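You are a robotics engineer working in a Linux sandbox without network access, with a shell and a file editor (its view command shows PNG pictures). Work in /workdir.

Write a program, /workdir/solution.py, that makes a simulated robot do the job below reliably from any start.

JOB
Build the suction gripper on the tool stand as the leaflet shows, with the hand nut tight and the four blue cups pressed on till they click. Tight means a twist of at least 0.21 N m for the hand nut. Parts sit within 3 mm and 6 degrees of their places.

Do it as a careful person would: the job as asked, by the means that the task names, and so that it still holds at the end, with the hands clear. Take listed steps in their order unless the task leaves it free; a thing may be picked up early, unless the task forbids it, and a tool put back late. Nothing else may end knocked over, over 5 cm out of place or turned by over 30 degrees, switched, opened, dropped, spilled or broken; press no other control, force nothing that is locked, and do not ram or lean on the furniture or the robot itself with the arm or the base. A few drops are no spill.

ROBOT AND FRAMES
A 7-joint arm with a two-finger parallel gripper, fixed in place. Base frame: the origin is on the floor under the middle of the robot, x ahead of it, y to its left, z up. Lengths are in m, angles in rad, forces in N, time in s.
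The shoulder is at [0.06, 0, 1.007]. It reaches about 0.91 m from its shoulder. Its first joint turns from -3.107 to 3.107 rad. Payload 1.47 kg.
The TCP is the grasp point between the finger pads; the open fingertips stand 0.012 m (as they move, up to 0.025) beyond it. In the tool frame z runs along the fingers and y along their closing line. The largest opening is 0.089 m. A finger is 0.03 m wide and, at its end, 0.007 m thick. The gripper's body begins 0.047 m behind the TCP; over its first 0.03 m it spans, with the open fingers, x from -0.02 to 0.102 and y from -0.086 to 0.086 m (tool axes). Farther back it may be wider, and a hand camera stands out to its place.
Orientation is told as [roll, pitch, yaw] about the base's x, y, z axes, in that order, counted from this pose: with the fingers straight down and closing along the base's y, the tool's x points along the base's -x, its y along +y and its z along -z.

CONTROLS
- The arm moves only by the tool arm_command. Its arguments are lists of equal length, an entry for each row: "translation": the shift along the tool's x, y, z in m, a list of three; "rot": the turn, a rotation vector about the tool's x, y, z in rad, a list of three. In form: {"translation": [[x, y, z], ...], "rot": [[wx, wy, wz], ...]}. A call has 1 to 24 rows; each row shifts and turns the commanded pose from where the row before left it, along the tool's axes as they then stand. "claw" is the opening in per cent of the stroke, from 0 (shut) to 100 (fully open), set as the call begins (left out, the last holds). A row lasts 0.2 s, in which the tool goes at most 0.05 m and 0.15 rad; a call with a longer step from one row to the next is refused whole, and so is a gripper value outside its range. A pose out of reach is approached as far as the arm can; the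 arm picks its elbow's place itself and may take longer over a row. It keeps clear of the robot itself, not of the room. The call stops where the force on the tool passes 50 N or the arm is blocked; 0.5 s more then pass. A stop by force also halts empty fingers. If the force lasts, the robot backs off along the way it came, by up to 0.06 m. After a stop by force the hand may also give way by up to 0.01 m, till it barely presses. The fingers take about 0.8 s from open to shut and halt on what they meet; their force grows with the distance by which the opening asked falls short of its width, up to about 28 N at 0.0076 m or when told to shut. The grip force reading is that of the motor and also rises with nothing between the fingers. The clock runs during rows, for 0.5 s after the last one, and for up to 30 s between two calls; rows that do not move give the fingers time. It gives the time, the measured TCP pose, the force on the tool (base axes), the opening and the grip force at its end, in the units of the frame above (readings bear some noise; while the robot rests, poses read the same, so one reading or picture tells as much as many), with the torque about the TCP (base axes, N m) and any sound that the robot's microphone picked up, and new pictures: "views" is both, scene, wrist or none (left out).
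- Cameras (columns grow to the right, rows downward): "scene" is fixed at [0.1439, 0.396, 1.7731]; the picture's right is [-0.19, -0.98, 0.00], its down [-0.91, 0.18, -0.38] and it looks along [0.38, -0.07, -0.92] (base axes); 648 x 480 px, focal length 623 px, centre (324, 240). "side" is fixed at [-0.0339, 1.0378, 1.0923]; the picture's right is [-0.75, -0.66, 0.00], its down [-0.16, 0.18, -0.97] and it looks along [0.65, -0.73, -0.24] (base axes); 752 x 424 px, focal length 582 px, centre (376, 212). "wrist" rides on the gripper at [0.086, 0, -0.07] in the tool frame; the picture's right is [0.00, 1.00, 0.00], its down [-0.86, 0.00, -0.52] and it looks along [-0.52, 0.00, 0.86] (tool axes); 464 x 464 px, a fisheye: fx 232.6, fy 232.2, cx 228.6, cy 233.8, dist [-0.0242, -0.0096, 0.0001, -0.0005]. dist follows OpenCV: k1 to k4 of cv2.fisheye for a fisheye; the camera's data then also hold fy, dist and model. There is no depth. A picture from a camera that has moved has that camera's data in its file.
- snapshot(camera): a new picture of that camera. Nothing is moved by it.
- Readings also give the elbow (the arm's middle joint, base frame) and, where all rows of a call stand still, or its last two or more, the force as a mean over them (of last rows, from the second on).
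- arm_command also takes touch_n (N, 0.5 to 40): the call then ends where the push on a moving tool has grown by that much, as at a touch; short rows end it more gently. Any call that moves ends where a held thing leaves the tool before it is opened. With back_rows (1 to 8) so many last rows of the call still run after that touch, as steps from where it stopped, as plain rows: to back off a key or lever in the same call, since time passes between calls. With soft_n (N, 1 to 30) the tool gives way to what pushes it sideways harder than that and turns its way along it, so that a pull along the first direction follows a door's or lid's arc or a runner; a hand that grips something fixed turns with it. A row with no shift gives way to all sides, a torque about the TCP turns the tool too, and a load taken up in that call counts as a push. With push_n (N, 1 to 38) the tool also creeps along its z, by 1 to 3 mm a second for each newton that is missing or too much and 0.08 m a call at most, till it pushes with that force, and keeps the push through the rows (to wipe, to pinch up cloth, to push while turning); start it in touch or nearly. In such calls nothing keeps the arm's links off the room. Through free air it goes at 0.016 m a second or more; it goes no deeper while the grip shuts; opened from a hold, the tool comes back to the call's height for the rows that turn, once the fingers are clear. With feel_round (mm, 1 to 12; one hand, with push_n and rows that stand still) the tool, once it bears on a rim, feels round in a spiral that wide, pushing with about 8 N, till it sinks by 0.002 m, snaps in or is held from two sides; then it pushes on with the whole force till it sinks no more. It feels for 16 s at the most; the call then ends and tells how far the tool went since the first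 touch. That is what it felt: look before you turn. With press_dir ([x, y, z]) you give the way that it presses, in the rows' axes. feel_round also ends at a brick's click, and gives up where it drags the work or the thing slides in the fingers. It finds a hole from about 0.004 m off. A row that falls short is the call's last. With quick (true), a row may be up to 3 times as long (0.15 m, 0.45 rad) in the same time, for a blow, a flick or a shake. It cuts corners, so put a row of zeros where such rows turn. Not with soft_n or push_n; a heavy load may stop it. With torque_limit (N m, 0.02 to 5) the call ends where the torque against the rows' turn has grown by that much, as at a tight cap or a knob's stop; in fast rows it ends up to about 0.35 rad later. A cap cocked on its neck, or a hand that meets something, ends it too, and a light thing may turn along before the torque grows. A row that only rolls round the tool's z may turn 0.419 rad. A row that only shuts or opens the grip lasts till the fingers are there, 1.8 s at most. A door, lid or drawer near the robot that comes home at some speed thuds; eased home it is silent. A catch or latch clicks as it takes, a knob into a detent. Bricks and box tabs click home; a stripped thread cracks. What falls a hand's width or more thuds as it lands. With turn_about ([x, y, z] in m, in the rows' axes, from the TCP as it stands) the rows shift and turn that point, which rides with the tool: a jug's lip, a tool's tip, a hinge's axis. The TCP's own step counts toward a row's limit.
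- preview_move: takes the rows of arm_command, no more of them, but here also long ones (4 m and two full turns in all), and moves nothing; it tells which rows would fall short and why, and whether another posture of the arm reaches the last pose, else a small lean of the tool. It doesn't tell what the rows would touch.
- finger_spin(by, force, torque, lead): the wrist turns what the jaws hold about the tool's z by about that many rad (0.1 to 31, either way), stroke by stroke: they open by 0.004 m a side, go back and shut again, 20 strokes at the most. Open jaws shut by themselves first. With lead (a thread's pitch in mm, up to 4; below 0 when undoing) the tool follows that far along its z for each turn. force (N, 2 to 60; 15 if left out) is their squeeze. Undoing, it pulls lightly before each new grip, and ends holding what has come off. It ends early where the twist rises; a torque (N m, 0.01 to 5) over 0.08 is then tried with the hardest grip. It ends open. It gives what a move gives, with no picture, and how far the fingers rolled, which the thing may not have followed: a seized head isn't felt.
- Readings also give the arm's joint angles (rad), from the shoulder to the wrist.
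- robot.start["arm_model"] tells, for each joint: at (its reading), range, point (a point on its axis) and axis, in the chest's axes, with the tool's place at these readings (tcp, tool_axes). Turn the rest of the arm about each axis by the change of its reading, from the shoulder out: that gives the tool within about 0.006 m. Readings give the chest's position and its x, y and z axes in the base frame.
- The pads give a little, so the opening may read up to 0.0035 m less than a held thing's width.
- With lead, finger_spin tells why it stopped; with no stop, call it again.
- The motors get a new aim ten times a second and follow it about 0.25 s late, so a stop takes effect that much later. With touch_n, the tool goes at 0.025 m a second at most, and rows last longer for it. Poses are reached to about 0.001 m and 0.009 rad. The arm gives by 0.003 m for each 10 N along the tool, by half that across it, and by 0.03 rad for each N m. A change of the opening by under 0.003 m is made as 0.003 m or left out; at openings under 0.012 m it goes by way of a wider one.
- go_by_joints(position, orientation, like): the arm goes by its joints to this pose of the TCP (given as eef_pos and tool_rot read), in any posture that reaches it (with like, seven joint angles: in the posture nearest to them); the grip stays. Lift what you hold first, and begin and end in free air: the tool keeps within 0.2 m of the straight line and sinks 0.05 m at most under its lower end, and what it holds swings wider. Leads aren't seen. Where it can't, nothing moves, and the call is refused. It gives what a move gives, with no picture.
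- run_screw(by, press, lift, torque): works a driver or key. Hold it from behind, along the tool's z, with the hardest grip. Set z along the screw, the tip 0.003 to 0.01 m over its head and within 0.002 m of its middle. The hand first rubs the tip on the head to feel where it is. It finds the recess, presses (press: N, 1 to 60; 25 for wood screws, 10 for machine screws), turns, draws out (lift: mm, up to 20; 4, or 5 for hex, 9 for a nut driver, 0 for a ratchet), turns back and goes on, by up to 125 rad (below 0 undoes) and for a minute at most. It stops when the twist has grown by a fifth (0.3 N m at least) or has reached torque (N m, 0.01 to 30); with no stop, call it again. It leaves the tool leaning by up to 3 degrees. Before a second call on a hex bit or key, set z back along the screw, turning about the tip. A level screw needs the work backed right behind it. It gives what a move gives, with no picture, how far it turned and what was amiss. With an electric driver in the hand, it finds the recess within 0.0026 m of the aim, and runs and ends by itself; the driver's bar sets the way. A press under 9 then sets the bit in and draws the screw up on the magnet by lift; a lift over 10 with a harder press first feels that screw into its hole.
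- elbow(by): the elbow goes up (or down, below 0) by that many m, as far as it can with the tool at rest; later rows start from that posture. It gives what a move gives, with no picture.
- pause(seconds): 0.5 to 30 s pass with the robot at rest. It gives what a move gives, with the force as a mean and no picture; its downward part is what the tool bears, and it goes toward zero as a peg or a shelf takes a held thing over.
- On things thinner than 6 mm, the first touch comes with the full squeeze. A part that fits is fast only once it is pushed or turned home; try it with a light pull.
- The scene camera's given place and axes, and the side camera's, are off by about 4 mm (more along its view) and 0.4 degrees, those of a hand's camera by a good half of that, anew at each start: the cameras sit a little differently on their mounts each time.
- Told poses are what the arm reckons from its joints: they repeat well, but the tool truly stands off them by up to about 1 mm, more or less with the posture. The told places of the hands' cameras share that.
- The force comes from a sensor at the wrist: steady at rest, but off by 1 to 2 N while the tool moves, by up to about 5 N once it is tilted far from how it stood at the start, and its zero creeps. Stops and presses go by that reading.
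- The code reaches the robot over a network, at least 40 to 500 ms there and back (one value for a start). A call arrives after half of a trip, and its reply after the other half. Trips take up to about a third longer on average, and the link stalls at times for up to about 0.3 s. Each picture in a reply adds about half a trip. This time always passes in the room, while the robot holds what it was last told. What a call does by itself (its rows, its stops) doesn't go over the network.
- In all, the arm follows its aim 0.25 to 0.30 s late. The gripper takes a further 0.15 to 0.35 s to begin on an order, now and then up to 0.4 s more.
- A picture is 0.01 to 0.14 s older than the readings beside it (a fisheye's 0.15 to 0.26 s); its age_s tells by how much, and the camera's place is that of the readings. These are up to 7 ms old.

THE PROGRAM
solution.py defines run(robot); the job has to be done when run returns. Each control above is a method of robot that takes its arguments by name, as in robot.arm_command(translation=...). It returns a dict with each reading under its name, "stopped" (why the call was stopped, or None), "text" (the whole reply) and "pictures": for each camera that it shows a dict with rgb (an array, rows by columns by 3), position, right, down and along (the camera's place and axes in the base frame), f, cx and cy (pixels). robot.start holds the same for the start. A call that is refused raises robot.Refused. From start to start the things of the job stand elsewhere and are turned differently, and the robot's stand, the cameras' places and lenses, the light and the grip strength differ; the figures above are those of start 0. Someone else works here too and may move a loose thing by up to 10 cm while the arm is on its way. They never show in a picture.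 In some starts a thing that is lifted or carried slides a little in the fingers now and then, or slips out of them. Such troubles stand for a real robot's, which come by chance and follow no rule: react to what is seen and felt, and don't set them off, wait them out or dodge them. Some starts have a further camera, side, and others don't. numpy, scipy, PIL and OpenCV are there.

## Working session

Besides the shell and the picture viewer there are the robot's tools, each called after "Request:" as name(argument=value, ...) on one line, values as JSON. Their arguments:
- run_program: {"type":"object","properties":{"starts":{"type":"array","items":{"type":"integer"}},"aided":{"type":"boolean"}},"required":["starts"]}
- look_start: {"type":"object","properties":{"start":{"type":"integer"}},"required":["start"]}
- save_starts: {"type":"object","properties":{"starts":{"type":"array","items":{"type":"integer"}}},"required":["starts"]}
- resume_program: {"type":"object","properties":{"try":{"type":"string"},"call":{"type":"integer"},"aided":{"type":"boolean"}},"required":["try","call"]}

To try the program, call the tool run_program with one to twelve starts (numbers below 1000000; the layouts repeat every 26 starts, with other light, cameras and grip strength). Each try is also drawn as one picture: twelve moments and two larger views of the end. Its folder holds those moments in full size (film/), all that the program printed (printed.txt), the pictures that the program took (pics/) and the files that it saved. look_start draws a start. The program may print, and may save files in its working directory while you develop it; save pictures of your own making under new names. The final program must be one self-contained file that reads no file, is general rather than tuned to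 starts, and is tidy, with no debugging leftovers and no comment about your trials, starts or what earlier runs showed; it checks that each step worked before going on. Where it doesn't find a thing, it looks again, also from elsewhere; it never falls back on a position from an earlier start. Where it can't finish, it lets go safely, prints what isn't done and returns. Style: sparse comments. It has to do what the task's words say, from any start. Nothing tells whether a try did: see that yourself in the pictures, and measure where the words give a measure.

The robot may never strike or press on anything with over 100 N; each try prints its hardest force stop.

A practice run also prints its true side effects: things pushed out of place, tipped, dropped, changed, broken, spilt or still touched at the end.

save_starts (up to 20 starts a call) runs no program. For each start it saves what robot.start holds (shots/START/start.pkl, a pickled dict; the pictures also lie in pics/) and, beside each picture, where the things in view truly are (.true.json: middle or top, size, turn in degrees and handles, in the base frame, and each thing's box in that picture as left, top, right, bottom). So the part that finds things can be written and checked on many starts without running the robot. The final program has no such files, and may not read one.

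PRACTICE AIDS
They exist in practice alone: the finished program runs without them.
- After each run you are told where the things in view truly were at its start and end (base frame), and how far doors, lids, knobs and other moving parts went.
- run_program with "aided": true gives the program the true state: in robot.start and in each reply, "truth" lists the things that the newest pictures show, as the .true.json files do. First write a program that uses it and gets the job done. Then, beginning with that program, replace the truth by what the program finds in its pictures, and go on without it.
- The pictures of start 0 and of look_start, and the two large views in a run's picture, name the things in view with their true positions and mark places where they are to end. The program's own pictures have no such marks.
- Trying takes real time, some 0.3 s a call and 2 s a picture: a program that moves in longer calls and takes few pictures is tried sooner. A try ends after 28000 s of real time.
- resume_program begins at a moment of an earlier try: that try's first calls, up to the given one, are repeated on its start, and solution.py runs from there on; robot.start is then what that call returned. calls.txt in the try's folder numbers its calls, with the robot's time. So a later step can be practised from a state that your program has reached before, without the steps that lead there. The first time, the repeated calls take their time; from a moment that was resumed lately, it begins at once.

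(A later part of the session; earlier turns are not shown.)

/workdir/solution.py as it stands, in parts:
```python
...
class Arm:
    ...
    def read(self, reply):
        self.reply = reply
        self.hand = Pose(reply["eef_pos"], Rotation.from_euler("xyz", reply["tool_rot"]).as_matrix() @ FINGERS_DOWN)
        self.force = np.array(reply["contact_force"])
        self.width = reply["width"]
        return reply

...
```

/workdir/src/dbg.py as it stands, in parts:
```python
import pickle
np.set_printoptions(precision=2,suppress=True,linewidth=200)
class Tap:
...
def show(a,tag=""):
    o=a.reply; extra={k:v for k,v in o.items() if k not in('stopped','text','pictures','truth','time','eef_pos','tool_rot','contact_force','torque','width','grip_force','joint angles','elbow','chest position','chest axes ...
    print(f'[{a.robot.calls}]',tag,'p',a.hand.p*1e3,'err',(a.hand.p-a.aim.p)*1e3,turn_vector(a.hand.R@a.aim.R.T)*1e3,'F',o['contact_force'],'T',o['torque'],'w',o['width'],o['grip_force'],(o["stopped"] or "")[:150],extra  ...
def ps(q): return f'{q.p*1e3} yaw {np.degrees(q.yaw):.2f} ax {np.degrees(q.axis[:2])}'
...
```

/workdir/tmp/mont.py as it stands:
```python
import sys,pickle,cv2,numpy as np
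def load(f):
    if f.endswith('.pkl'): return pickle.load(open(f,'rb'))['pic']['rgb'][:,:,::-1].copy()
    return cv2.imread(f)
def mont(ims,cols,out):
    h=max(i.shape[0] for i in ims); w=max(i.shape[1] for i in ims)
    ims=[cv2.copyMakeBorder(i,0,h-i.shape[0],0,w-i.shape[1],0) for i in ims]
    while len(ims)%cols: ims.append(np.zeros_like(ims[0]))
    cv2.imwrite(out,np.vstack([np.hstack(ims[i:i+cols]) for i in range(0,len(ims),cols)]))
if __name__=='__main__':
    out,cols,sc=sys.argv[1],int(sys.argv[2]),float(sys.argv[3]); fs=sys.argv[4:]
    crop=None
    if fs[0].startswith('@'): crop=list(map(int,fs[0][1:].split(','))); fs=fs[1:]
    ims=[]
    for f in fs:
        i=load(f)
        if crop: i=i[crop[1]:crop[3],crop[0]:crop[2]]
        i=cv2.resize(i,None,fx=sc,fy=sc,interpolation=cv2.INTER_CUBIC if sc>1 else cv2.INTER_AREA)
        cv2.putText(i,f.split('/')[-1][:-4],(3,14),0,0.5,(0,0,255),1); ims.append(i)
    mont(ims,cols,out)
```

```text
[6] survey p [ 525.  -129.2 1015.7] err [-0.62 -0.34  0.2 ] [ 3.86 -2.11 -1.01] F [-0.3, -0.4, 0.2] T [0.06, -0.01, 0.05] w 0.0296 0.0  {'mean force': [-0.11, -0.96, 0.45]}
[8] survey p [ 396.2 -346.4 1015.8] err [-0.39  0.17  0.3 ] [ 1.67 -3.15  2.47] F [-0.4, -0.6, 0.1] T [0.08, -0.04, 0.07] w 0.0296 0.1  {'mean force': [-0.55, -0.94, 0.3]}
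slack 0.09029541071509628
[10] cal p [609.7 280.3 897.4] err [-0.1   0.08 -0.57] [-2.83 -0.    2.33] F [-0.2, -0.1, 0.0] T [0.02, -0.03, 0.0] w 0.0296 0.0  {'mean force': [0.07, 0.21, 0.06]}
slack 0.09029541071509628
[13] cal p [584.  326.9 898.1] err [ 0.77 -0.26  0.13] [ 1.94  0.48 -1.48] F [-0.1, -0.1, 0.2] T [0.01, -0.02, 0.0] w 0.0296 0.0  {'mean force': [0.0, -0.18, 0.27]}
slack 0.2635909038426733
[15] cal p [558.1 282.3 895.6] err [-0.01  0.35  0.03] [ 1.26  3.01 -3.94] F [0.4, -0.4, 0.6] T [0.02, 0.08, 0.04] w 0.0296 0.0  {'mean force': [0.35, -0.31, 0.68]}
[17] brass stem p [715.9  60.2 908.5] err [ 0.25 -0.79 -0.52] [-0.28  2.99  1.84] F [0.3, -0.1, 0.3] T [0.02, 0.04, 0.0] w 0.0296 0.1  {'mean force': [0.33, -0.76, 0.4]}
[19] suction cup p [731.2 299.1 893.7] err [ 0.43 -0.26 -0.32] [ 2.05  7.47 -3.2 ] F [0.1, -0.2, 0.3] T [0.03, 0.03, 0.0] w 0.0296 0.0  {'mean force': [0.16, 0.14, 0.29]}
[21] hand nut p [671.  317.8 888.6] err [ 0.51 -0.14 -0.42] [0.35 3.57 0.84] F [0.0, -0.3, 0.2] T [0.04, 0.01, 0.0] w 0.0296 0.0  {'mean force': [-0.26, 0.02, 0.22]}
[23] cross manifold p [487.2 457.9 890.9] err [0.91 0.07 0.88] [-0.6  -2.12 -0.86] F [0.2, -0.3, 0.6] T [0.03, 0.04, 0.0] w 0.0296 0.1  {'mean force': [-0.09, 0.0, 0.26]}

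start 111: the program ran to its end; ended at 44 s after 28 calls; force stops 0; side effects: none; picture: runs/012_start111/film.png
truly, at the start (base frame, m): cross manifold middle [0.456, 0.602, 0.75], turned -67.0 degrees; cross retainer middle [0.69, 0.52, 0.758], turned -90.0 degrees; brass stem middle [0.633, 0.404, 0.769], turned -126.0 degrees; brass stem middle [0.53, 0.411, 0.769], turned -142.0 degrees; brass stem middle [0.462, 0.4, 0.769], turned -19.0 degrees; brass stem middle [0.725, 0.169, 0.748], turned -96.0 degrees; suction cup middle [0.759, 0.364, 0.754], turned 27.0 degrees; suction cup middle [0.65, -0.041, 0.754], turned 72.0 degrees; suction cup middle [0.495, 0.069, 0.759], turned -10.0 degrees; suction cup middle [0.317, 0.31, 0.754], turned 90.0 degrees; hand nut middle [0.647, 0.322, 0.751], turned -111.0 degrees
truly, at the end (base frame, m): cross manifold middle [0.456, 0.602, 0.75], turned -67.0 degrees; cross retainer middle [0.69, 0.52, 0.758], turned -90.0 degrees; brass stem middle [0.633, 0.404, 0.769], turned -126.0 degrees; brass stem middle [0.53, 0.411, 0.769], turned -142.0 degrees; brass stem middle [0.462, 0.4, 0.769], turned -19.0 degrees; brass stem middle [0.725, 0.169, 0.748], turned -96.0 degrees; suction cup middle [0.759, 0.364, 0.754], turned 27.0 degrees; suction cup middle [0.65, -0.041, 0.754], turned 72.0 degrees; suction cup middle [0.495, 0.069, 0.759], turned -10.0 degrees; suction cup middle [0.317, 0.31, 0.754], turned 90.0 degrees; hand nut middle [0.647, 0.322, 0.751], turned -111.0 degrees
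[2] survey p [ 396.4  346.3 1015. ] err [-0.19 -0.27 -0.5 ] [-4.66  0.93  3.05] F [-0.1, -0.3, -0.2] T [0.04, -0.04, 0.02] w 0.0294 0.2  {'mean force': [-0.09, -0.2, -0.11]}
[4] survey p [ 525.3  128.4 1015.8] err [-0.32 -0.46  0.3 ] [ 1.69  3.57 -2.86] F [-0.1, 0.4, 0.1] T [-0.06, -0.02, -0.01] w 0.0294 0.0  {'mean force': [0.14, -0.14, 0.02]}
[6] survey p [ 525.3 -129.3 1015.6] err [-0.32 -0.44  0.1 ] [ 1.34  4.82 -0.59] F [0.4, 0.2, -0.3] T [-0.03, 0.02, -0.01] w 0.0294 0.0  {'mean force': [0.48, -0.3, -0.26]}
[8] survey p [ 395.7 -346.5 1015.3] err [-0.89  0.07 -0.2 ] [-3.34 -0.86 -0.63] F [0.2, -0.2, -0.3] T [0.02, 0.02, 0.0] w 0.0294 0.0  {'mean force': [-0.12, -0.47, -0.22]}
slack 0.06497071254440523
[10] cal p [610.7 331.7 898.5] err [-0.41  0.08  0.53] [-5.54 -1.81  2.76] F [-0.1, 0.1, -0.5] T [-0.02, -0.01, 0.01] w 0.0294 0.0  {'mean force': [0.35, 0.2, -0.35]}
slack 0.06497071254440512
[13] cal p [581.7 376.7 898.1] err [0.31 0.07 0.13] [2.88 4.09 0.96] F [0.4, -0.1, -0.1] T [-0.01, 0.05, 0.01] w 0.0294 0.1  {'mean force': [0.3, -0.01, -0.1]}
slack 0.23778127070883381
[15] cal p [559.7 329.5 896.3] err [ 0.28 -0.3   0.73] [ 1.65 -2.5  -1.04] F [0.6, 0.2, -0.1] T [-0.02, 0.05, 0.05] w 0.0294 0.1  {'mean force': [0.34, 0.29, -0.23]}
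[17] brass stem p [735.9 171.8 888.1] err [0.53 0.16 0.08] [1.15 3.39 5.12] F [0.4, -0.5, -0.1] T [0.06, 0.05, 0.02] w 0.0294 0.1  {'mean force': [0.55, -0.56, -0.26]}
[19] brass stem p [735.8 171.9 888.1] err [0.43 0.26 0.08] [1.15 3.39 5.12] F [0.1, -0.3, -0.3] T [0.04, 0.0, 0.01] w 0.0294 0.0  {'mean force': [0.2, -0.33, -0.34]}
[21] hand nut p [656.6 327.2 891.3] err [0.22 0.05 0.28] [-2.2  -0.07  0.47] F [0.2, 0.3, -0.5] T [-0.04, 0.01, 0.0] w 0.0294 0.1  {'mean force': [-0.24, 0.42, -0.1]}
[23] hand nut p [656.7 327.  891.3] err [ 0.32 -0.15  0.28] [-0.48  0.88 -1.14] F [0.0, 0.0, -0.2] T [0.01, -0.01, 0.0] w 0.0294 0.0  {'mean force': [-0.02, 0.04, -0.23]}
[25] suction cup p [743.9 356.2 893.6] err [0.27 0.2  0.25] [-1.84  3.55 -1.51] F [0.0, 0.0, -0.1] T [0.0, -0.01, 0.01] w 0.0294 0.1  {'mean force': [0.75, 0.03, 0.03]}
[27] cross manifold p [462.2 611.  890.4] err [0.32 0.06 0.38] [ 1.37  0.27 -2.16] F [0.3, -0.4, 0.1] T [0.06, 0.03, 0.02] w 0.0294 0.1  {'mean force': [-0.2, 0.07, -0.03]}

start 112: the program ran to its end; ended at 37 s after 24 calls; force stops 0; side effects: none; picture: runs/012_start112/film.png
truly, at the start (base frame, m): cross manifold middle [0.398, 0.353, 0.75], turned -107.0 degrees; cross retainer middle [0.69, 0.37, 0.758], turned -90.0 degrees; brass stem middle [0.695, 0.236, 0.769], turned -78.0 degrees; brass stem middle [0.668, 0.142, 0.769], turned -33.0 degrees; brass stem middle [0.556, 0.054, 0.774], turned -149.0 degrees; brass stem middle [0.755, 0.156, 0.769], turned -87.0 degrees; suction cup middle [0.514, 0.231, 0.754], turned -162.0 degrees; suction cup middle [0.727, 0.037, 0.754], turned 98.0 degrees; suction cup middle [0.45, 0.14, 0.754], turned -126.0 degrees; suction cup middle [0.444, 0.015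, 0.754], turned 51.0 degrees; hand nut middle [0.72, -0.049, 0.749], turned -97.0 degrees
truly, at the end (base frame, m): cross manifold middle [0.398, 0.353, 0.75], turned -107.0 degrees; cross retainer middle [0.69, 0.37, 0.758], turned -90.0 degrees; brass stem middle [0.695, 0.236, 0.769], turned -78.0 degrees; brass stem middle [0.668, 0.142, 0.769], turned -33.0 degrees; brass stem middle [0.556, 0.054, 0.774], turned -149.0 degrees; brass stem middle [0.755, 0.156, 0.769], turned -87.0 degrees; suction cup middle [0.514, 0.231, 0.754], turned -162.0 degrees; suction cup middle [0.727, 0.037, 0.754], turned 98.0 degrees; suction cup middle [0.45, 0.14, 0.754], turned -126.0 degrees; suction cup middle [0.444, 0.015, 0.754], turned 51.0 degrees; hand nut middle [0.72, -0.049, 0.749], turned -97.0 degrees
[2] survey p [ 396.8  346.7 1015.3] err [ 0.21  0.13 -0.2 ] [-0.23 -4.55 -2.48] F [-0.2, 0.5, 0.5] T [-0.09, 0.0, -0.04] w 0.0299 0.1  {'mean force': [-0.17, 0.5, 0.45]}
[4] survey p [ 525.1  128.9 1015.6] err [-0.52  0.04  0.1 ] [-1.92  0.51 -0.44] F [-0.3, 0.0, 0.1] T [0.0, -0.03, -0.01] w 0.0299 0.1  {'mean force': [0.2, -0.17, 0.05]}
[6] survey p [ 525.3 -129.3 1015.6] err [-0.32 -0.44  0.1 ] [-2.18 -1.47  0.37] F [-0.3, 0.3, -0.3] T [-0.04, -0.06, -0.01] w 0.0299 0.1  {'mean force': [0.08, -0.26, -0.11]}
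[8] survey p [ 395.7 -346.4 1015.4] err [-0.89  0.17 -0.1 ] [-0.48  1.93 -0.62] F [0.2, 0.2, -0.2] T [-0.04, 0.01, -0.02] w 0.0299 0.0  {'mean force': [0.07, -0.22, -0.33]}
slack 0.13136304324979542
[10] cal p [606.4 178.1 898.6] err [-0.13  0.69  0.63] [0.   0.   1.57] F [0.1, 0.1, -0.2] T [-0.02, 0.01, 0.0] w 0.0299 0.1  {'mean force': [0.29, 0.45, -0.19]}
slack 0.1313630432497953
[13] cal p [587.9 228.1 898.7] err [0.42 0.23 0.73] [6.79 2.62 0.76] F [-0.1, -0.2, -0.1] T [0.03, 0.0, 0.0] w 0.0299 0.0  {'mean force': [0.04, -0.11, -0.05]}
slack 0.3055159916364138
[15] cal p [556.2 186.8 896.5] err [ 0.49 -0.26  0.93] [1.35 3.72 0.29] F [-0.1, 0.2, 0.4] T [-0.03, 0.01, -0.02] w 0.0299 0.1  {'mean force': [-0.23, 0.12, 0.21]}
[17] hand nut p [730.5 -50.  888.6] err [-0.17 -0.21 -0.42] [ 1.36  4.91 -4.29] F [-0.4, 0.0, -0.3] T [0.0, -0.05, -0.01] w 0.0299 0.0  {'mean force': [-0.06, -0.46, -0.16]}
[19] suction cup p [738.3  38.1 893.7] err [ 0.62  0.51 -0.32] [ 2.78  3.15 -4.23] F [-0.1, 0.1, 0.1] T [-0.02, -0.01, 0.0] w 0.0299 0.0  {'mean force': [-0.07, 0.33, 0.01]}
[21] brass stem p [766.2 158.6 909.4] err [0.76 0.26 0.38] [ 3.92  4.96 -5.22] F [-0.3, 0.1, 0.0] T [-0.02, -0.04, -0.01] w 0.0299 0.1  {'mean force': [-0.03, 0.25, 0.12]}
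[23] cross manifold p [405.9 361.3 890.9] err [0.5  0.57 0.88] [-2.17  2.07  0.49] F [-0.1, 0.1, -0.1] T [-0.01, -0.03, -0.01] w 0.0299 0.1  {'mean force': [-0.65, 0.33, -0.02]}

start 113: the program ran to its end; ended at 42 s after 24 calls; force stops 0; side effects: none; picture: runs/012_start113/film.png
truly, at the start (base frame, m): cross manifold middle [0.486, 0.549, 0.75], turned 68.0 degrees; cross retainer middle [0.69, 0.52, 0.758], turned -90.0 degrees; brass stem middle [0.732, 0.285, 0.769], turned 31.0 degrees; brass stem middle [0.694, 0.405, 0.769], turned -156.0 degrees; brass stem middle [0.487, 0.35, 0.769], turned 176.0 degrees; brass stem middle [0.747, 0.196, 0.769], turned -78.0 degrees; suction cup middle [0.512, 0.425, 0.754], turned -104.0 degrees; suction cup middle [0.685, -0.08, 0.754], turned 43.0 degrees; suction cup middle [0.594, 0.167, 0.759], turned -46.0 degrees; suction cup middle [0.685, 0.277, 0.754], turned -15.0 degrees; hand nut middle [0.71, 0.107, 0.749], turned -58.0 degrees
truly, at the end (base frame, m): cross manifold middle [0.486, 0.549, 0.75], turned 68.0 degrees; cross retainer middle [0.69, 0.52, 0.758], turned -90.0 degrees; brass stem middle [0.732, 0.285, 0.769], turned 31.0 degrees; brass stem middle [0.694, 0.405, 0.769], turned -156.0 degrees; brass stem middle [0.487, 0.35, 0.769], turned 176.0 degrees; brass stem middle [0.747, 0.196, 0.769], turned -78.0 degrees; suction cup middle [0.512, 0.425, 0.754], turned -104.0 degrees; suction cup middle [0.685, -0.08, 0.754], turned 43.0 degrees; suction cup middle [0.594, 0.167, 0.759], turned -46.0 degrees; suction cup middle [0.685, 0.277, 0.754], turned -15.0 degrees; hand nut middle [0.71, 0.107, 0.749], turned -58.0 degrees; leaflet middle [0.901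, 0.412, 0.873], turned -96.0 degrees
[2] survey p [ 396.7  346.1 1015.6] err [ 0.11 -0.47  0.1 ] [ 0.48  1.93 -1.38] F [-0.2, 0.1, -0.1] T [-0.01, -0.03, -0.01] w 0.0301 0.0  {'mean force': [-0.3, 0.1, -0.14]}
[4] survey p [ 525.3  128.6 1015.2] err [-0.32 -0.26 -0.3 ] [ 3.04  1.87 -1.35] F [-0.1, -0.1, -0.4] T [0.02, -0.05, 0.01] w 0.0301 0.0  {'mean force': [0.22, -0.46, -0.07]}
[6] survey p [ 524.8 -129.3 1015.2] err [-0.82 -0.44 -0.3 ] [ 4.4  -0.18 -0.02] F [0.0, 0.1, 0.2] T [-0.01, 0.01, 0.0] w 0.0301 0.0  {'mean force': [-0.09, -0.52, 0.13]}
[8] survey p [ 395.7 -346.1 1015.1] err [-0.89  0.47 -0.4 ] [-0.12 -1.31  0.92] F [-0.1, 0.0, 0.1] T [0.0, -0.01, 0.01] w 0.0301 0.2  {'mean force': [-0.2, -0.39, 0.1]}
slack 0.06497071254440523
[10] cal p [611.  332.4 897.7] err [-0.11  0.78 -0.27] [-3.02  2.63 -1.23] F [-0.2, -0.3, -0.2] T [0.03, -0.02, 0.01] w 0.0301 0.0  {'mean force': [0.23, 0.08, -0.09]}
slack 0.06497071254440512
[13] cal p [581.8 376.7 898.1] err [0.41 0.07 0.13] [-0.67 -4.42  0.96] F [-0.1, 0.3, -0.1] T [-0.04, -0.01, 0.0] w 0.0301 0.1  {'mean force': [-0.05, 0.03, 0.04]}
slack 0.23778127070883381
[15] cal p [559.7 330.  896.3] err [0.28 0.2  0.73] [ 1.27 -0.36  3.47] F [-0.1, 0.0, -0.1] T [0.0, -0.02, 0.01] w 0.0301 0.0  {'mean force': [-0.1, -0.06, -0.03]}
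[17] suction cup p [696.  -81.8 894.7] err [ 0.39 -0.44  0.68] [-1.31  5.21 -0.68] F [0.1, -0.1, 0.2] T [0.02, 0.02, 0.01] w 0.0301 0.0  {'mean force': [0.19, -0.53, -0.07]}
[19] hand nut p [721.2 108.7 888.9] err [ 0.64 -0.04 -0.12] [-2.42  2.64 -2.95] F [-0.1, -0.2, -0.2] T [0.03, -0.02, 0.01] w 0.0301 0.0  {'mean force': [0.09, 0.11, 0.02]}
[21] brass stem p [758.2 199.  909.8] err [0.91 0.06 0.78] [-2.55 -1.77  0.08] F [0.2, -0.1, -0.2] T [0.02, 0.02, 0.0] w 0.0301 0.1  {'mean force': [0.37, 0.0, -0.04]}
[23] cross manifold p [492.8 557.4 890.3] err [ 0.24 -0.05  0.28] [ 3.57 -0.29  0.1 ] F [0.2, -0.2, -0.1] T [0.04, 0.02, 0.02] w 0.0301 0.1  {'mean force': [-0.19, 0.34, -0.15]}

start 114: the program ran to its end; ended at 37 s after 24 calls; force stops 0; side effects: none; picture: runs/012_start114/film.png
truly, at the start (base frame, m): cross manifold middle [0.478, 0.322, 0.75], turned 32.0 degrees; cross retainer middle [0.69, 0.47, 0.758], turned -90.0 degrees; brass stem middle [0.767, 0.163, 0.769], turned 38.0 degrees; brass stem middle [0.511, 0.16, 0.774], turned -75.0 degrees; brass stem middle [0.682, 0.107, 0.769], turned -51.0 degrees; brass stem middle [0.539, -0.116, 0.769], turned -107.0 degrees; suction cup middle [0.343, 0.22, 0.754], turned -46.0 degrees; suction cup middle [0.69, 0.306, 0.754], turned 150.0 degrees; suction cup middle [0.617, 0.193, 0.759], turned 43.0 degrees; suction cup middle [0.738, -0.01, 0.754], turned 32.0 degrees; hand nut middle [0.762, 0.102, 0.749], turned 43.0 degrees
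truly, at the end (base frame, m): cross manifold middle [0.478, 0.322, 0.75], turned 32.0 degrees; cross retainer middle [0.69, 0.47, 0.758], turned -90.0 degrees; brass stem middle [0.767, 0.163, 0.769], turned 38.0 degrees; brass stem middle [0.511, 0.16, 0.774], turned -75.0 degrees; brass stem middle [0.682, 0.107, 0.769], turned -51.0 degrees; brass stem middle [0.539, -0.116, 0.769], turned -107.0 degrees; suction cup middle [0.343, 0.22, 0.754], turned -46.0 degrees; suction cup middle [0.69, 0.306, 0.754], turned 150.0 degrees; suction cup middle [0.617, 0.193, 0.759], turned 43.0 degrees; suction cup middle [0.738, -0.01, 0.754], turned 32.0 degrees; hand nut middle [0.762, 0.102, 0.749], turned 43.0 degrees; leaflet middle [0.909, 0.261, 0.873], turned -92.0 degrees
[2] survey p [ 396.9  346.3 1015.6] err [ 0.31 -0.27  0.1 ] [1.91 0.53 0.63] F [-0.2, 0.2, 0.3] T [-0.04, -0.01, -0.01] w 0.0299 0.2  {'mean force': [-0.08, 0.36, 0.18]}
[4] survey p [ 525.3  129.  1015.8] err [-0.32  0.14  0.3 ] [ 0.03  3.12 -0.89] F [0.2, 0.3, -0.2] T [-0.03, 0.02, -0.01] w 0.0299 0.1  {'mean force': [0.24, -0.08, -0.01]}
[6] survey p [ 525.4 -129.3 1015.5] err [-0.22 -0.44  0.  ] [-2.21  1.65  1.86] F [0.0, 0.4, 0.1] T [-0.06, 0.01, -0.04] w 0.0299 0.0  {'mean force': [0.26, -0.13, -0.15]}
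[8] survey p [ 395.5 -346.5 1015.2] err [-1.09  0.07 -0.3 ] [-1.09 -4.63 -1.04] F [0.0, 0.5, 0.1] T [-0.06, 0.01, -0.03] w 0.0299 0.0  {'mean force': [-0.16, -0.08, 0.14]}
slack 0.09029541071509628
[10] cal p [609.5 279.7 897.9] err [-0.3  -0.52 -0.07] [ 0.    0.   -3.67] F [-0.2, 0.3, -0.3] T [-0.04, -0.02, 0.0] w 0.0299 0.0  {'mean force': [0.11, 0.5, -0.05]}
slack 0.09029541071509628
[13] cal p [583.5 327.2 897.5] err [ 0.27  0.04 -0.47] [-2.91  3.4  -1.48] F [0.2, 0.2, 0.2] T [-0.04, 0.03, 0.0] w 0.0299 0.1  {'mean force': [-0.16, 0.17, 0.11]}
slack 0.2635909038426733
[15] cal p [558.7 282.3 895.8] err [0.59 0.35 0.23] [0.25 1.29 2.03] F [-0.2, 0.3, -0.2] T [-0.04, -0.03, -0.03] w 0.0299 0.1  {'mean force': [0.01, 0.26, -0.11]}
[17] suction cup p [748.9 -10.6 893.1] err [ 0.2  -0.44 -0.92] [ 0.02  1.   -2.84] F [0.0, -0.1, 0.0] T [0.01, 0.0, 0.0] w 0.0299 0.1  {'mean force': [0.24, -0.43, 0.05]}
[19] hand nut p [772.9 103.9 888.7] err [ 0.31  0.36 -0.32] [ 1.51  3.25 -2.3 ] F [-0.3, 0.0, 0.3] T [-0.02, -0.03, 0.0] w 0.0299 0.1  {'mean force': [0.01, 0.36, 0.2]}
[21] brass stem p [777.4 165.3 908.5] err [-0.03 -0.1  -0.52] [2.19 3.59 1.59] F [0.0, -0.1, 0.2] T [0.01, 0.0, 0.0] w 0.0299 0.2  {'mean force': [0.02, 0.28, 0.2]}
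[23] cross manifold p [486.5 328.3 890.1] err [ 0.02 -0.23  0.08] [ 0.61 -0.79 -3.8 ] F [0.1, 0.3, -0.2] T [-0.04, 0.01, 0.0] w 0.0299 0.1  {'mean force': [-0.36, 0.44, -0.15]}

start 115: the program ran to its end; ended at 41 s after 24 calls; force stops 0; side effects: none; picture: runs/012_start115/film.png
truly, at the start (base frame, m): cross manifold middle [0.379, 0.307, 0.75], turned 90.0 degrees; cross retainer middle [0.69, 0.47, 0.758], turned -90.0 degrees; brass stem middle [0.54, 0.119, 0.774], turned -138.0 degrees; brass stem middle [0.615, 0.036, 0.774], turned 168.0 degrees; brass stem middle [0.743, 0.049, 0.769], turned 109.0 degrees; brass stem middle [0.688, 0.352, 0.769], turned -25.0 degrees; suction cup middle [0.759, 0.234, 0.754], turned -71.0 degrees; suction cup middle [0.549, 0.048, 0.759], turned 32.0 degrees; suction cup middle [0.38, 0.177, 0.754], turned 47.0 degrees; suction cup middle [0.478, 0.225, 0.754], turned -150.0 degrees; hand nut middle [0.347, 0.103, 0.749], turned -150.0 degrees
truly, at the end (base frame, m): cross manifold middle [0.379, 0.307, 0.75], turned 90.0 degrees; cross retainer middle [0.69, 0.47, 0.758], turned -90.0 degrees; brass stem middle [0.54, 0.119, 0.774], turned -138.0 degrees; brass stem middle [0.615, 0.036, 0.774], turned 168.0 degrees; brass stem middle [0.743, 0.049, 0.769], turned 109.0 degrees; brass stem middle [0.688, 0.352, 0.769], turned -25.0 degrees; suction cup middle [0.759, 0.234, 0.754], turned -71.0 degrees; suction cup middle [0.549, 0.048, 0.759], turned 32.0 degrees; suction cup middle [0.38, 0.177, 0.754], turned 47.0 degrees; suction cup middle [0.478, 0.225, 0.754], turned -150.0 degrees; hand nut middle [0.347, 0.103, 0.749], turned -150.0 degrees
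[2] survey p [ 396.3  346.9 1015.4] err [-0.29  0.33 -0.1 ] [5.13 0.98 2.18] F [-0.1, 0.2, -0.1] T [-0.02, -0.02, -0.01] w 0.03 0.2  {'mean force': [0.02, 0.14, 0.03]}
[4] survey p [ 525.2  128.5 1015.8] err [-0.42 -0.36  0.3 ] [1.68 3.58 2.14] F [0.0, 0.2, 0.0] T [-0.04, 0.01, -0.01] w 0.03 0.0  {'mean force': [0.33, 0.05, -0.06]}
[6] survey p [ 525.  -128.6 1015.7] err [-0.62  0.26  0.2 ] [-2.45 -2.43 -1.63] F [0.2, 0.1, 0.2] T [-0.01, 0.04, 0.0] w 0.03 0.1  {'mean force': [0.09, -0.25, 0.21]}
[8] survey p [ 395.8 -346.5 1015.6] err [-0.79  0.07  0.1 ] [ 2.51 -1.15 -0.05] F [0.3, 0.6, 0.0] T [-0.09, 0.04, -0.04] w 0.03 0.0  {'mean force': [0.06, 0.0, 0.02]}
slack 0.09029541071509628
[10] cal p [609.8 280.3 898.1] err [0.   0.08 0.13] [2.83 2.83 0.33] F [0.1, -0.1, 0.0] T [0.01, 0.0, 0.01] w 0.03 0.1  {'mean force': [0.1, 0.43, 0.19]}
slack 0.09029541071509628
[13] cal p [583.3 327.  897.9] err [ 0.07 -0.16 -0.07] [ 0.    0.   -1.48] F [-0.2, -0.5, 0.2] T [0.07, -0.03, 0.0] w 0.03 0.2  {'mean force': [-0.14, -0.31, 0.21]}
slack 0.2635909038426733
[15] cal p [558.1 282.5 895.8] err [-0.01  0.55  0.23] [-0.    0.   -0.48] F [0.8, 0.5, -0.2] T [-0.08, 0.1, 0.0] w 0.03 0.0  {'mean force': [0.34, 0.42, 0.08]}
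[17] brass stem p [753.3  48.7 908.3] err [-0.37 -1.07 -0.72] [-0.21  2.99 -2.03] F [-0.2, 0.2, 0.0] T [-0.04, -0.03, 0.0] w 0.03 0.1  {'mean force': [0.21, -0.39, 0.12]}
[19] hand nut p [357.4 106.8 889. ] err [ 0.33  0.19 -0.02] [ 1.77  3.81 -5.38] F [0.2, -0.2, 0.0] T [0.02, 0.04, 0.02] w 0.03 0.1  {'mean force': [-0.57, 0.1, 0.11]}
[21] suction cup p [756.3 232.4 893.8] err [ 0.46 -0.54 -0.59] [-0.95  2.85 -3.44] F [0.0, 0.0, 0.3] T [-0.02, 0.01, 0.0] w 0.03 0.1  {'mean force': [0.79, 0.0, 0.03]}
[23] cross manifold p [387.3 314.7 889.9] err [ 0.59  0.28 -0.12] [-2.11 -0.64 -0.03] F [-0.3, -0.1, 0.4] T [-0.01, -0.04, 0.0] w 0.03 0.2  {'mean force': [-0.65, -0.06, 0.21]}
```

```bash
cd /workdir; ls runs/012_start104; python3 tmp/mont.py tmp/a.png 4 0.95 runs/012_start1{04,05,06,07,08,09,10,11,12,13,14,15}/v005.pkl
```

```text
calls.txt
film
film.png
pics
printed.txt
solution.py
things.pkl
v003.pkl
v005.pkl
v007.pkl
v009.pkl
v011.pkl
v014.pkl
v016.pkl
v018.pkl
v020.pkl
v022.pkl
v024.pkl
```

View /workdir/tmp/a.png

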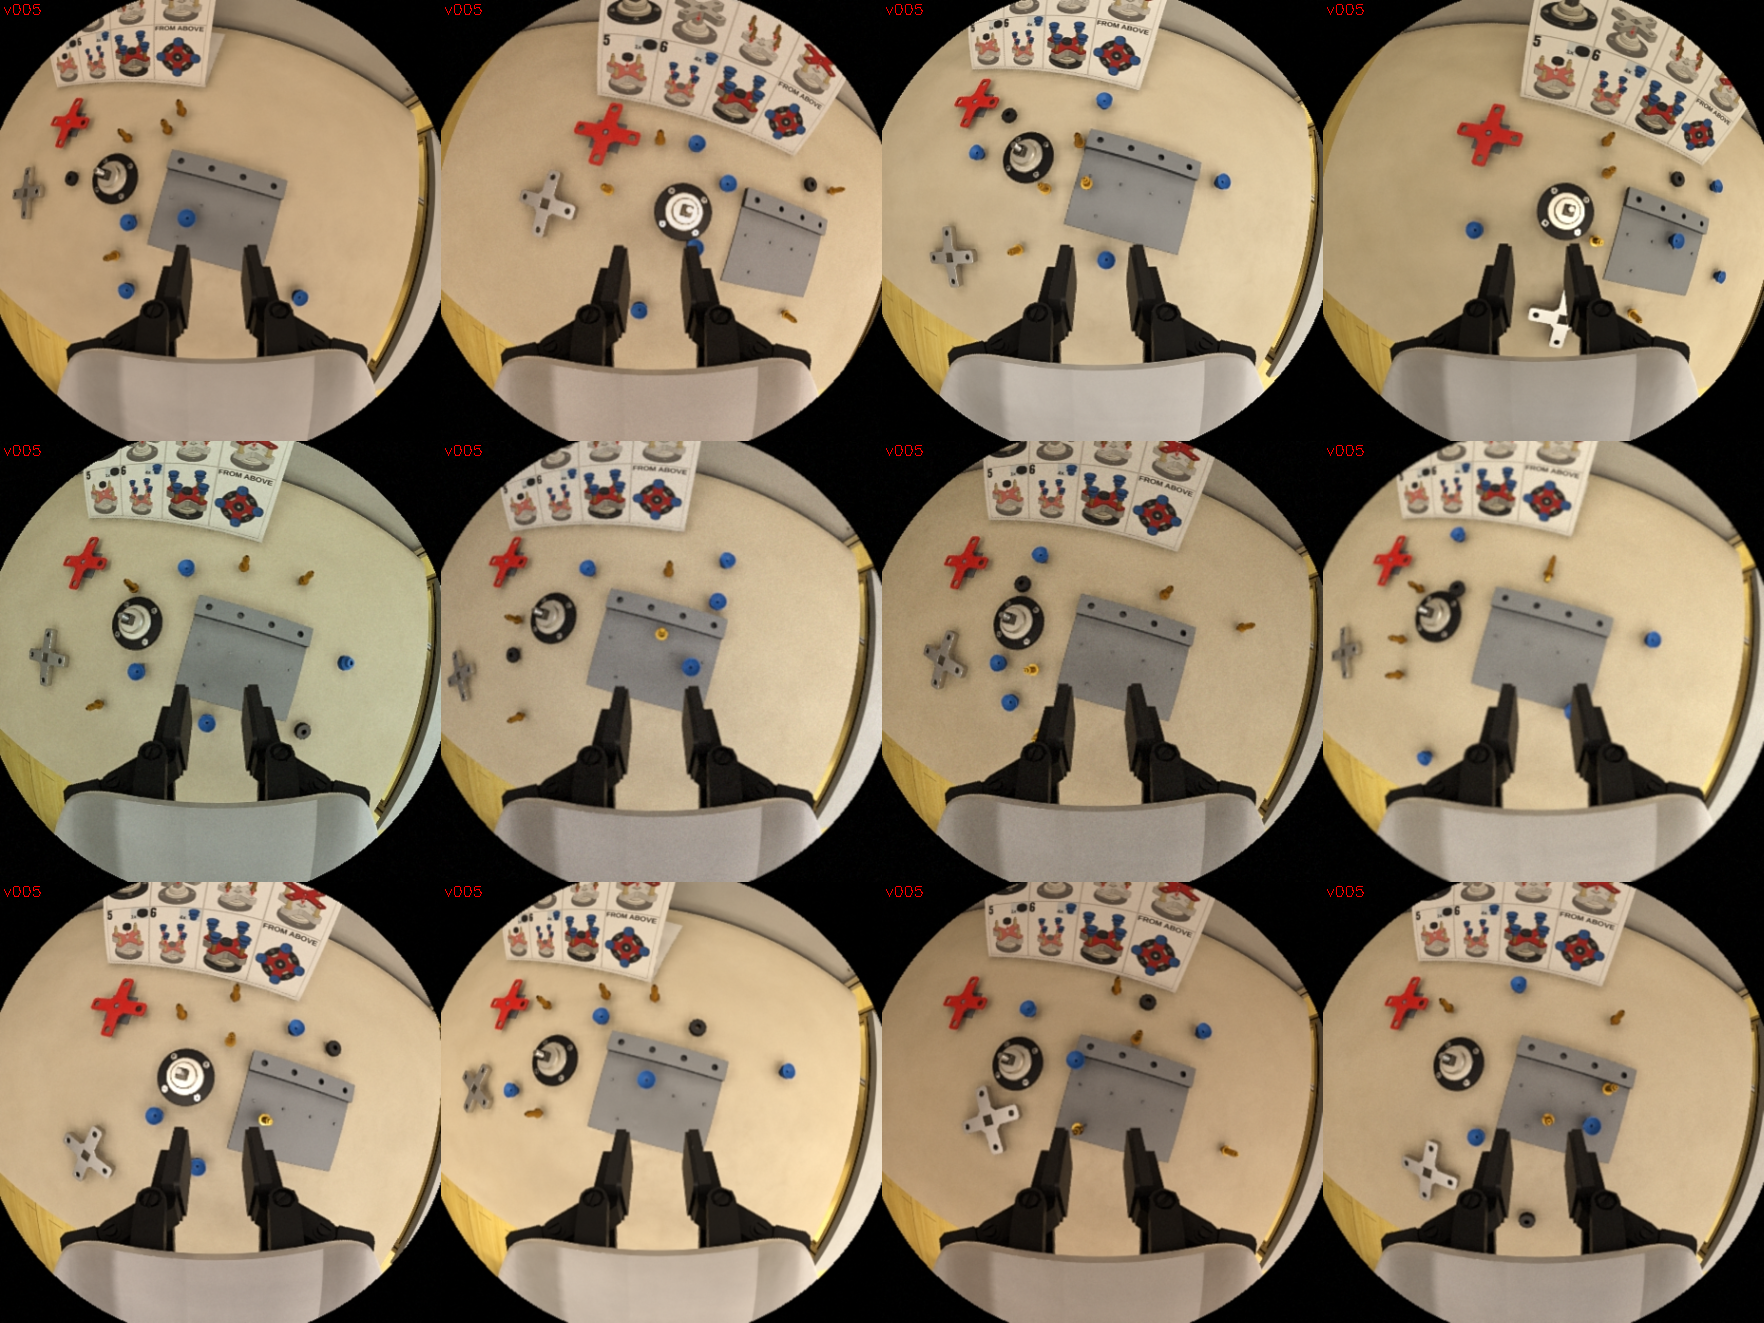

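```bash
cd /workdir; python3 - <<'E'
s=open('src/dbg.py').read()
s=s.replace("import pickle\n","import pickle,builtins\n_log=open('log.txt','w')\ndef log(*a): builtins.print(*a,file=_log,flush=True)\n").replace("    print(f'[{a.robot.calls}]'","    log(f'[{a.robot.calls}]'")
open('src/dbg.py','w').write(s)
s=open('src/e9.py').read().replace("print(","log(")
open('src/e9.py','w').write(s)
E
cat src/[a-d]_*.py src/dbg.py src/e4lib.py src/e9.py > solution.py
```

```text
(no output)
```

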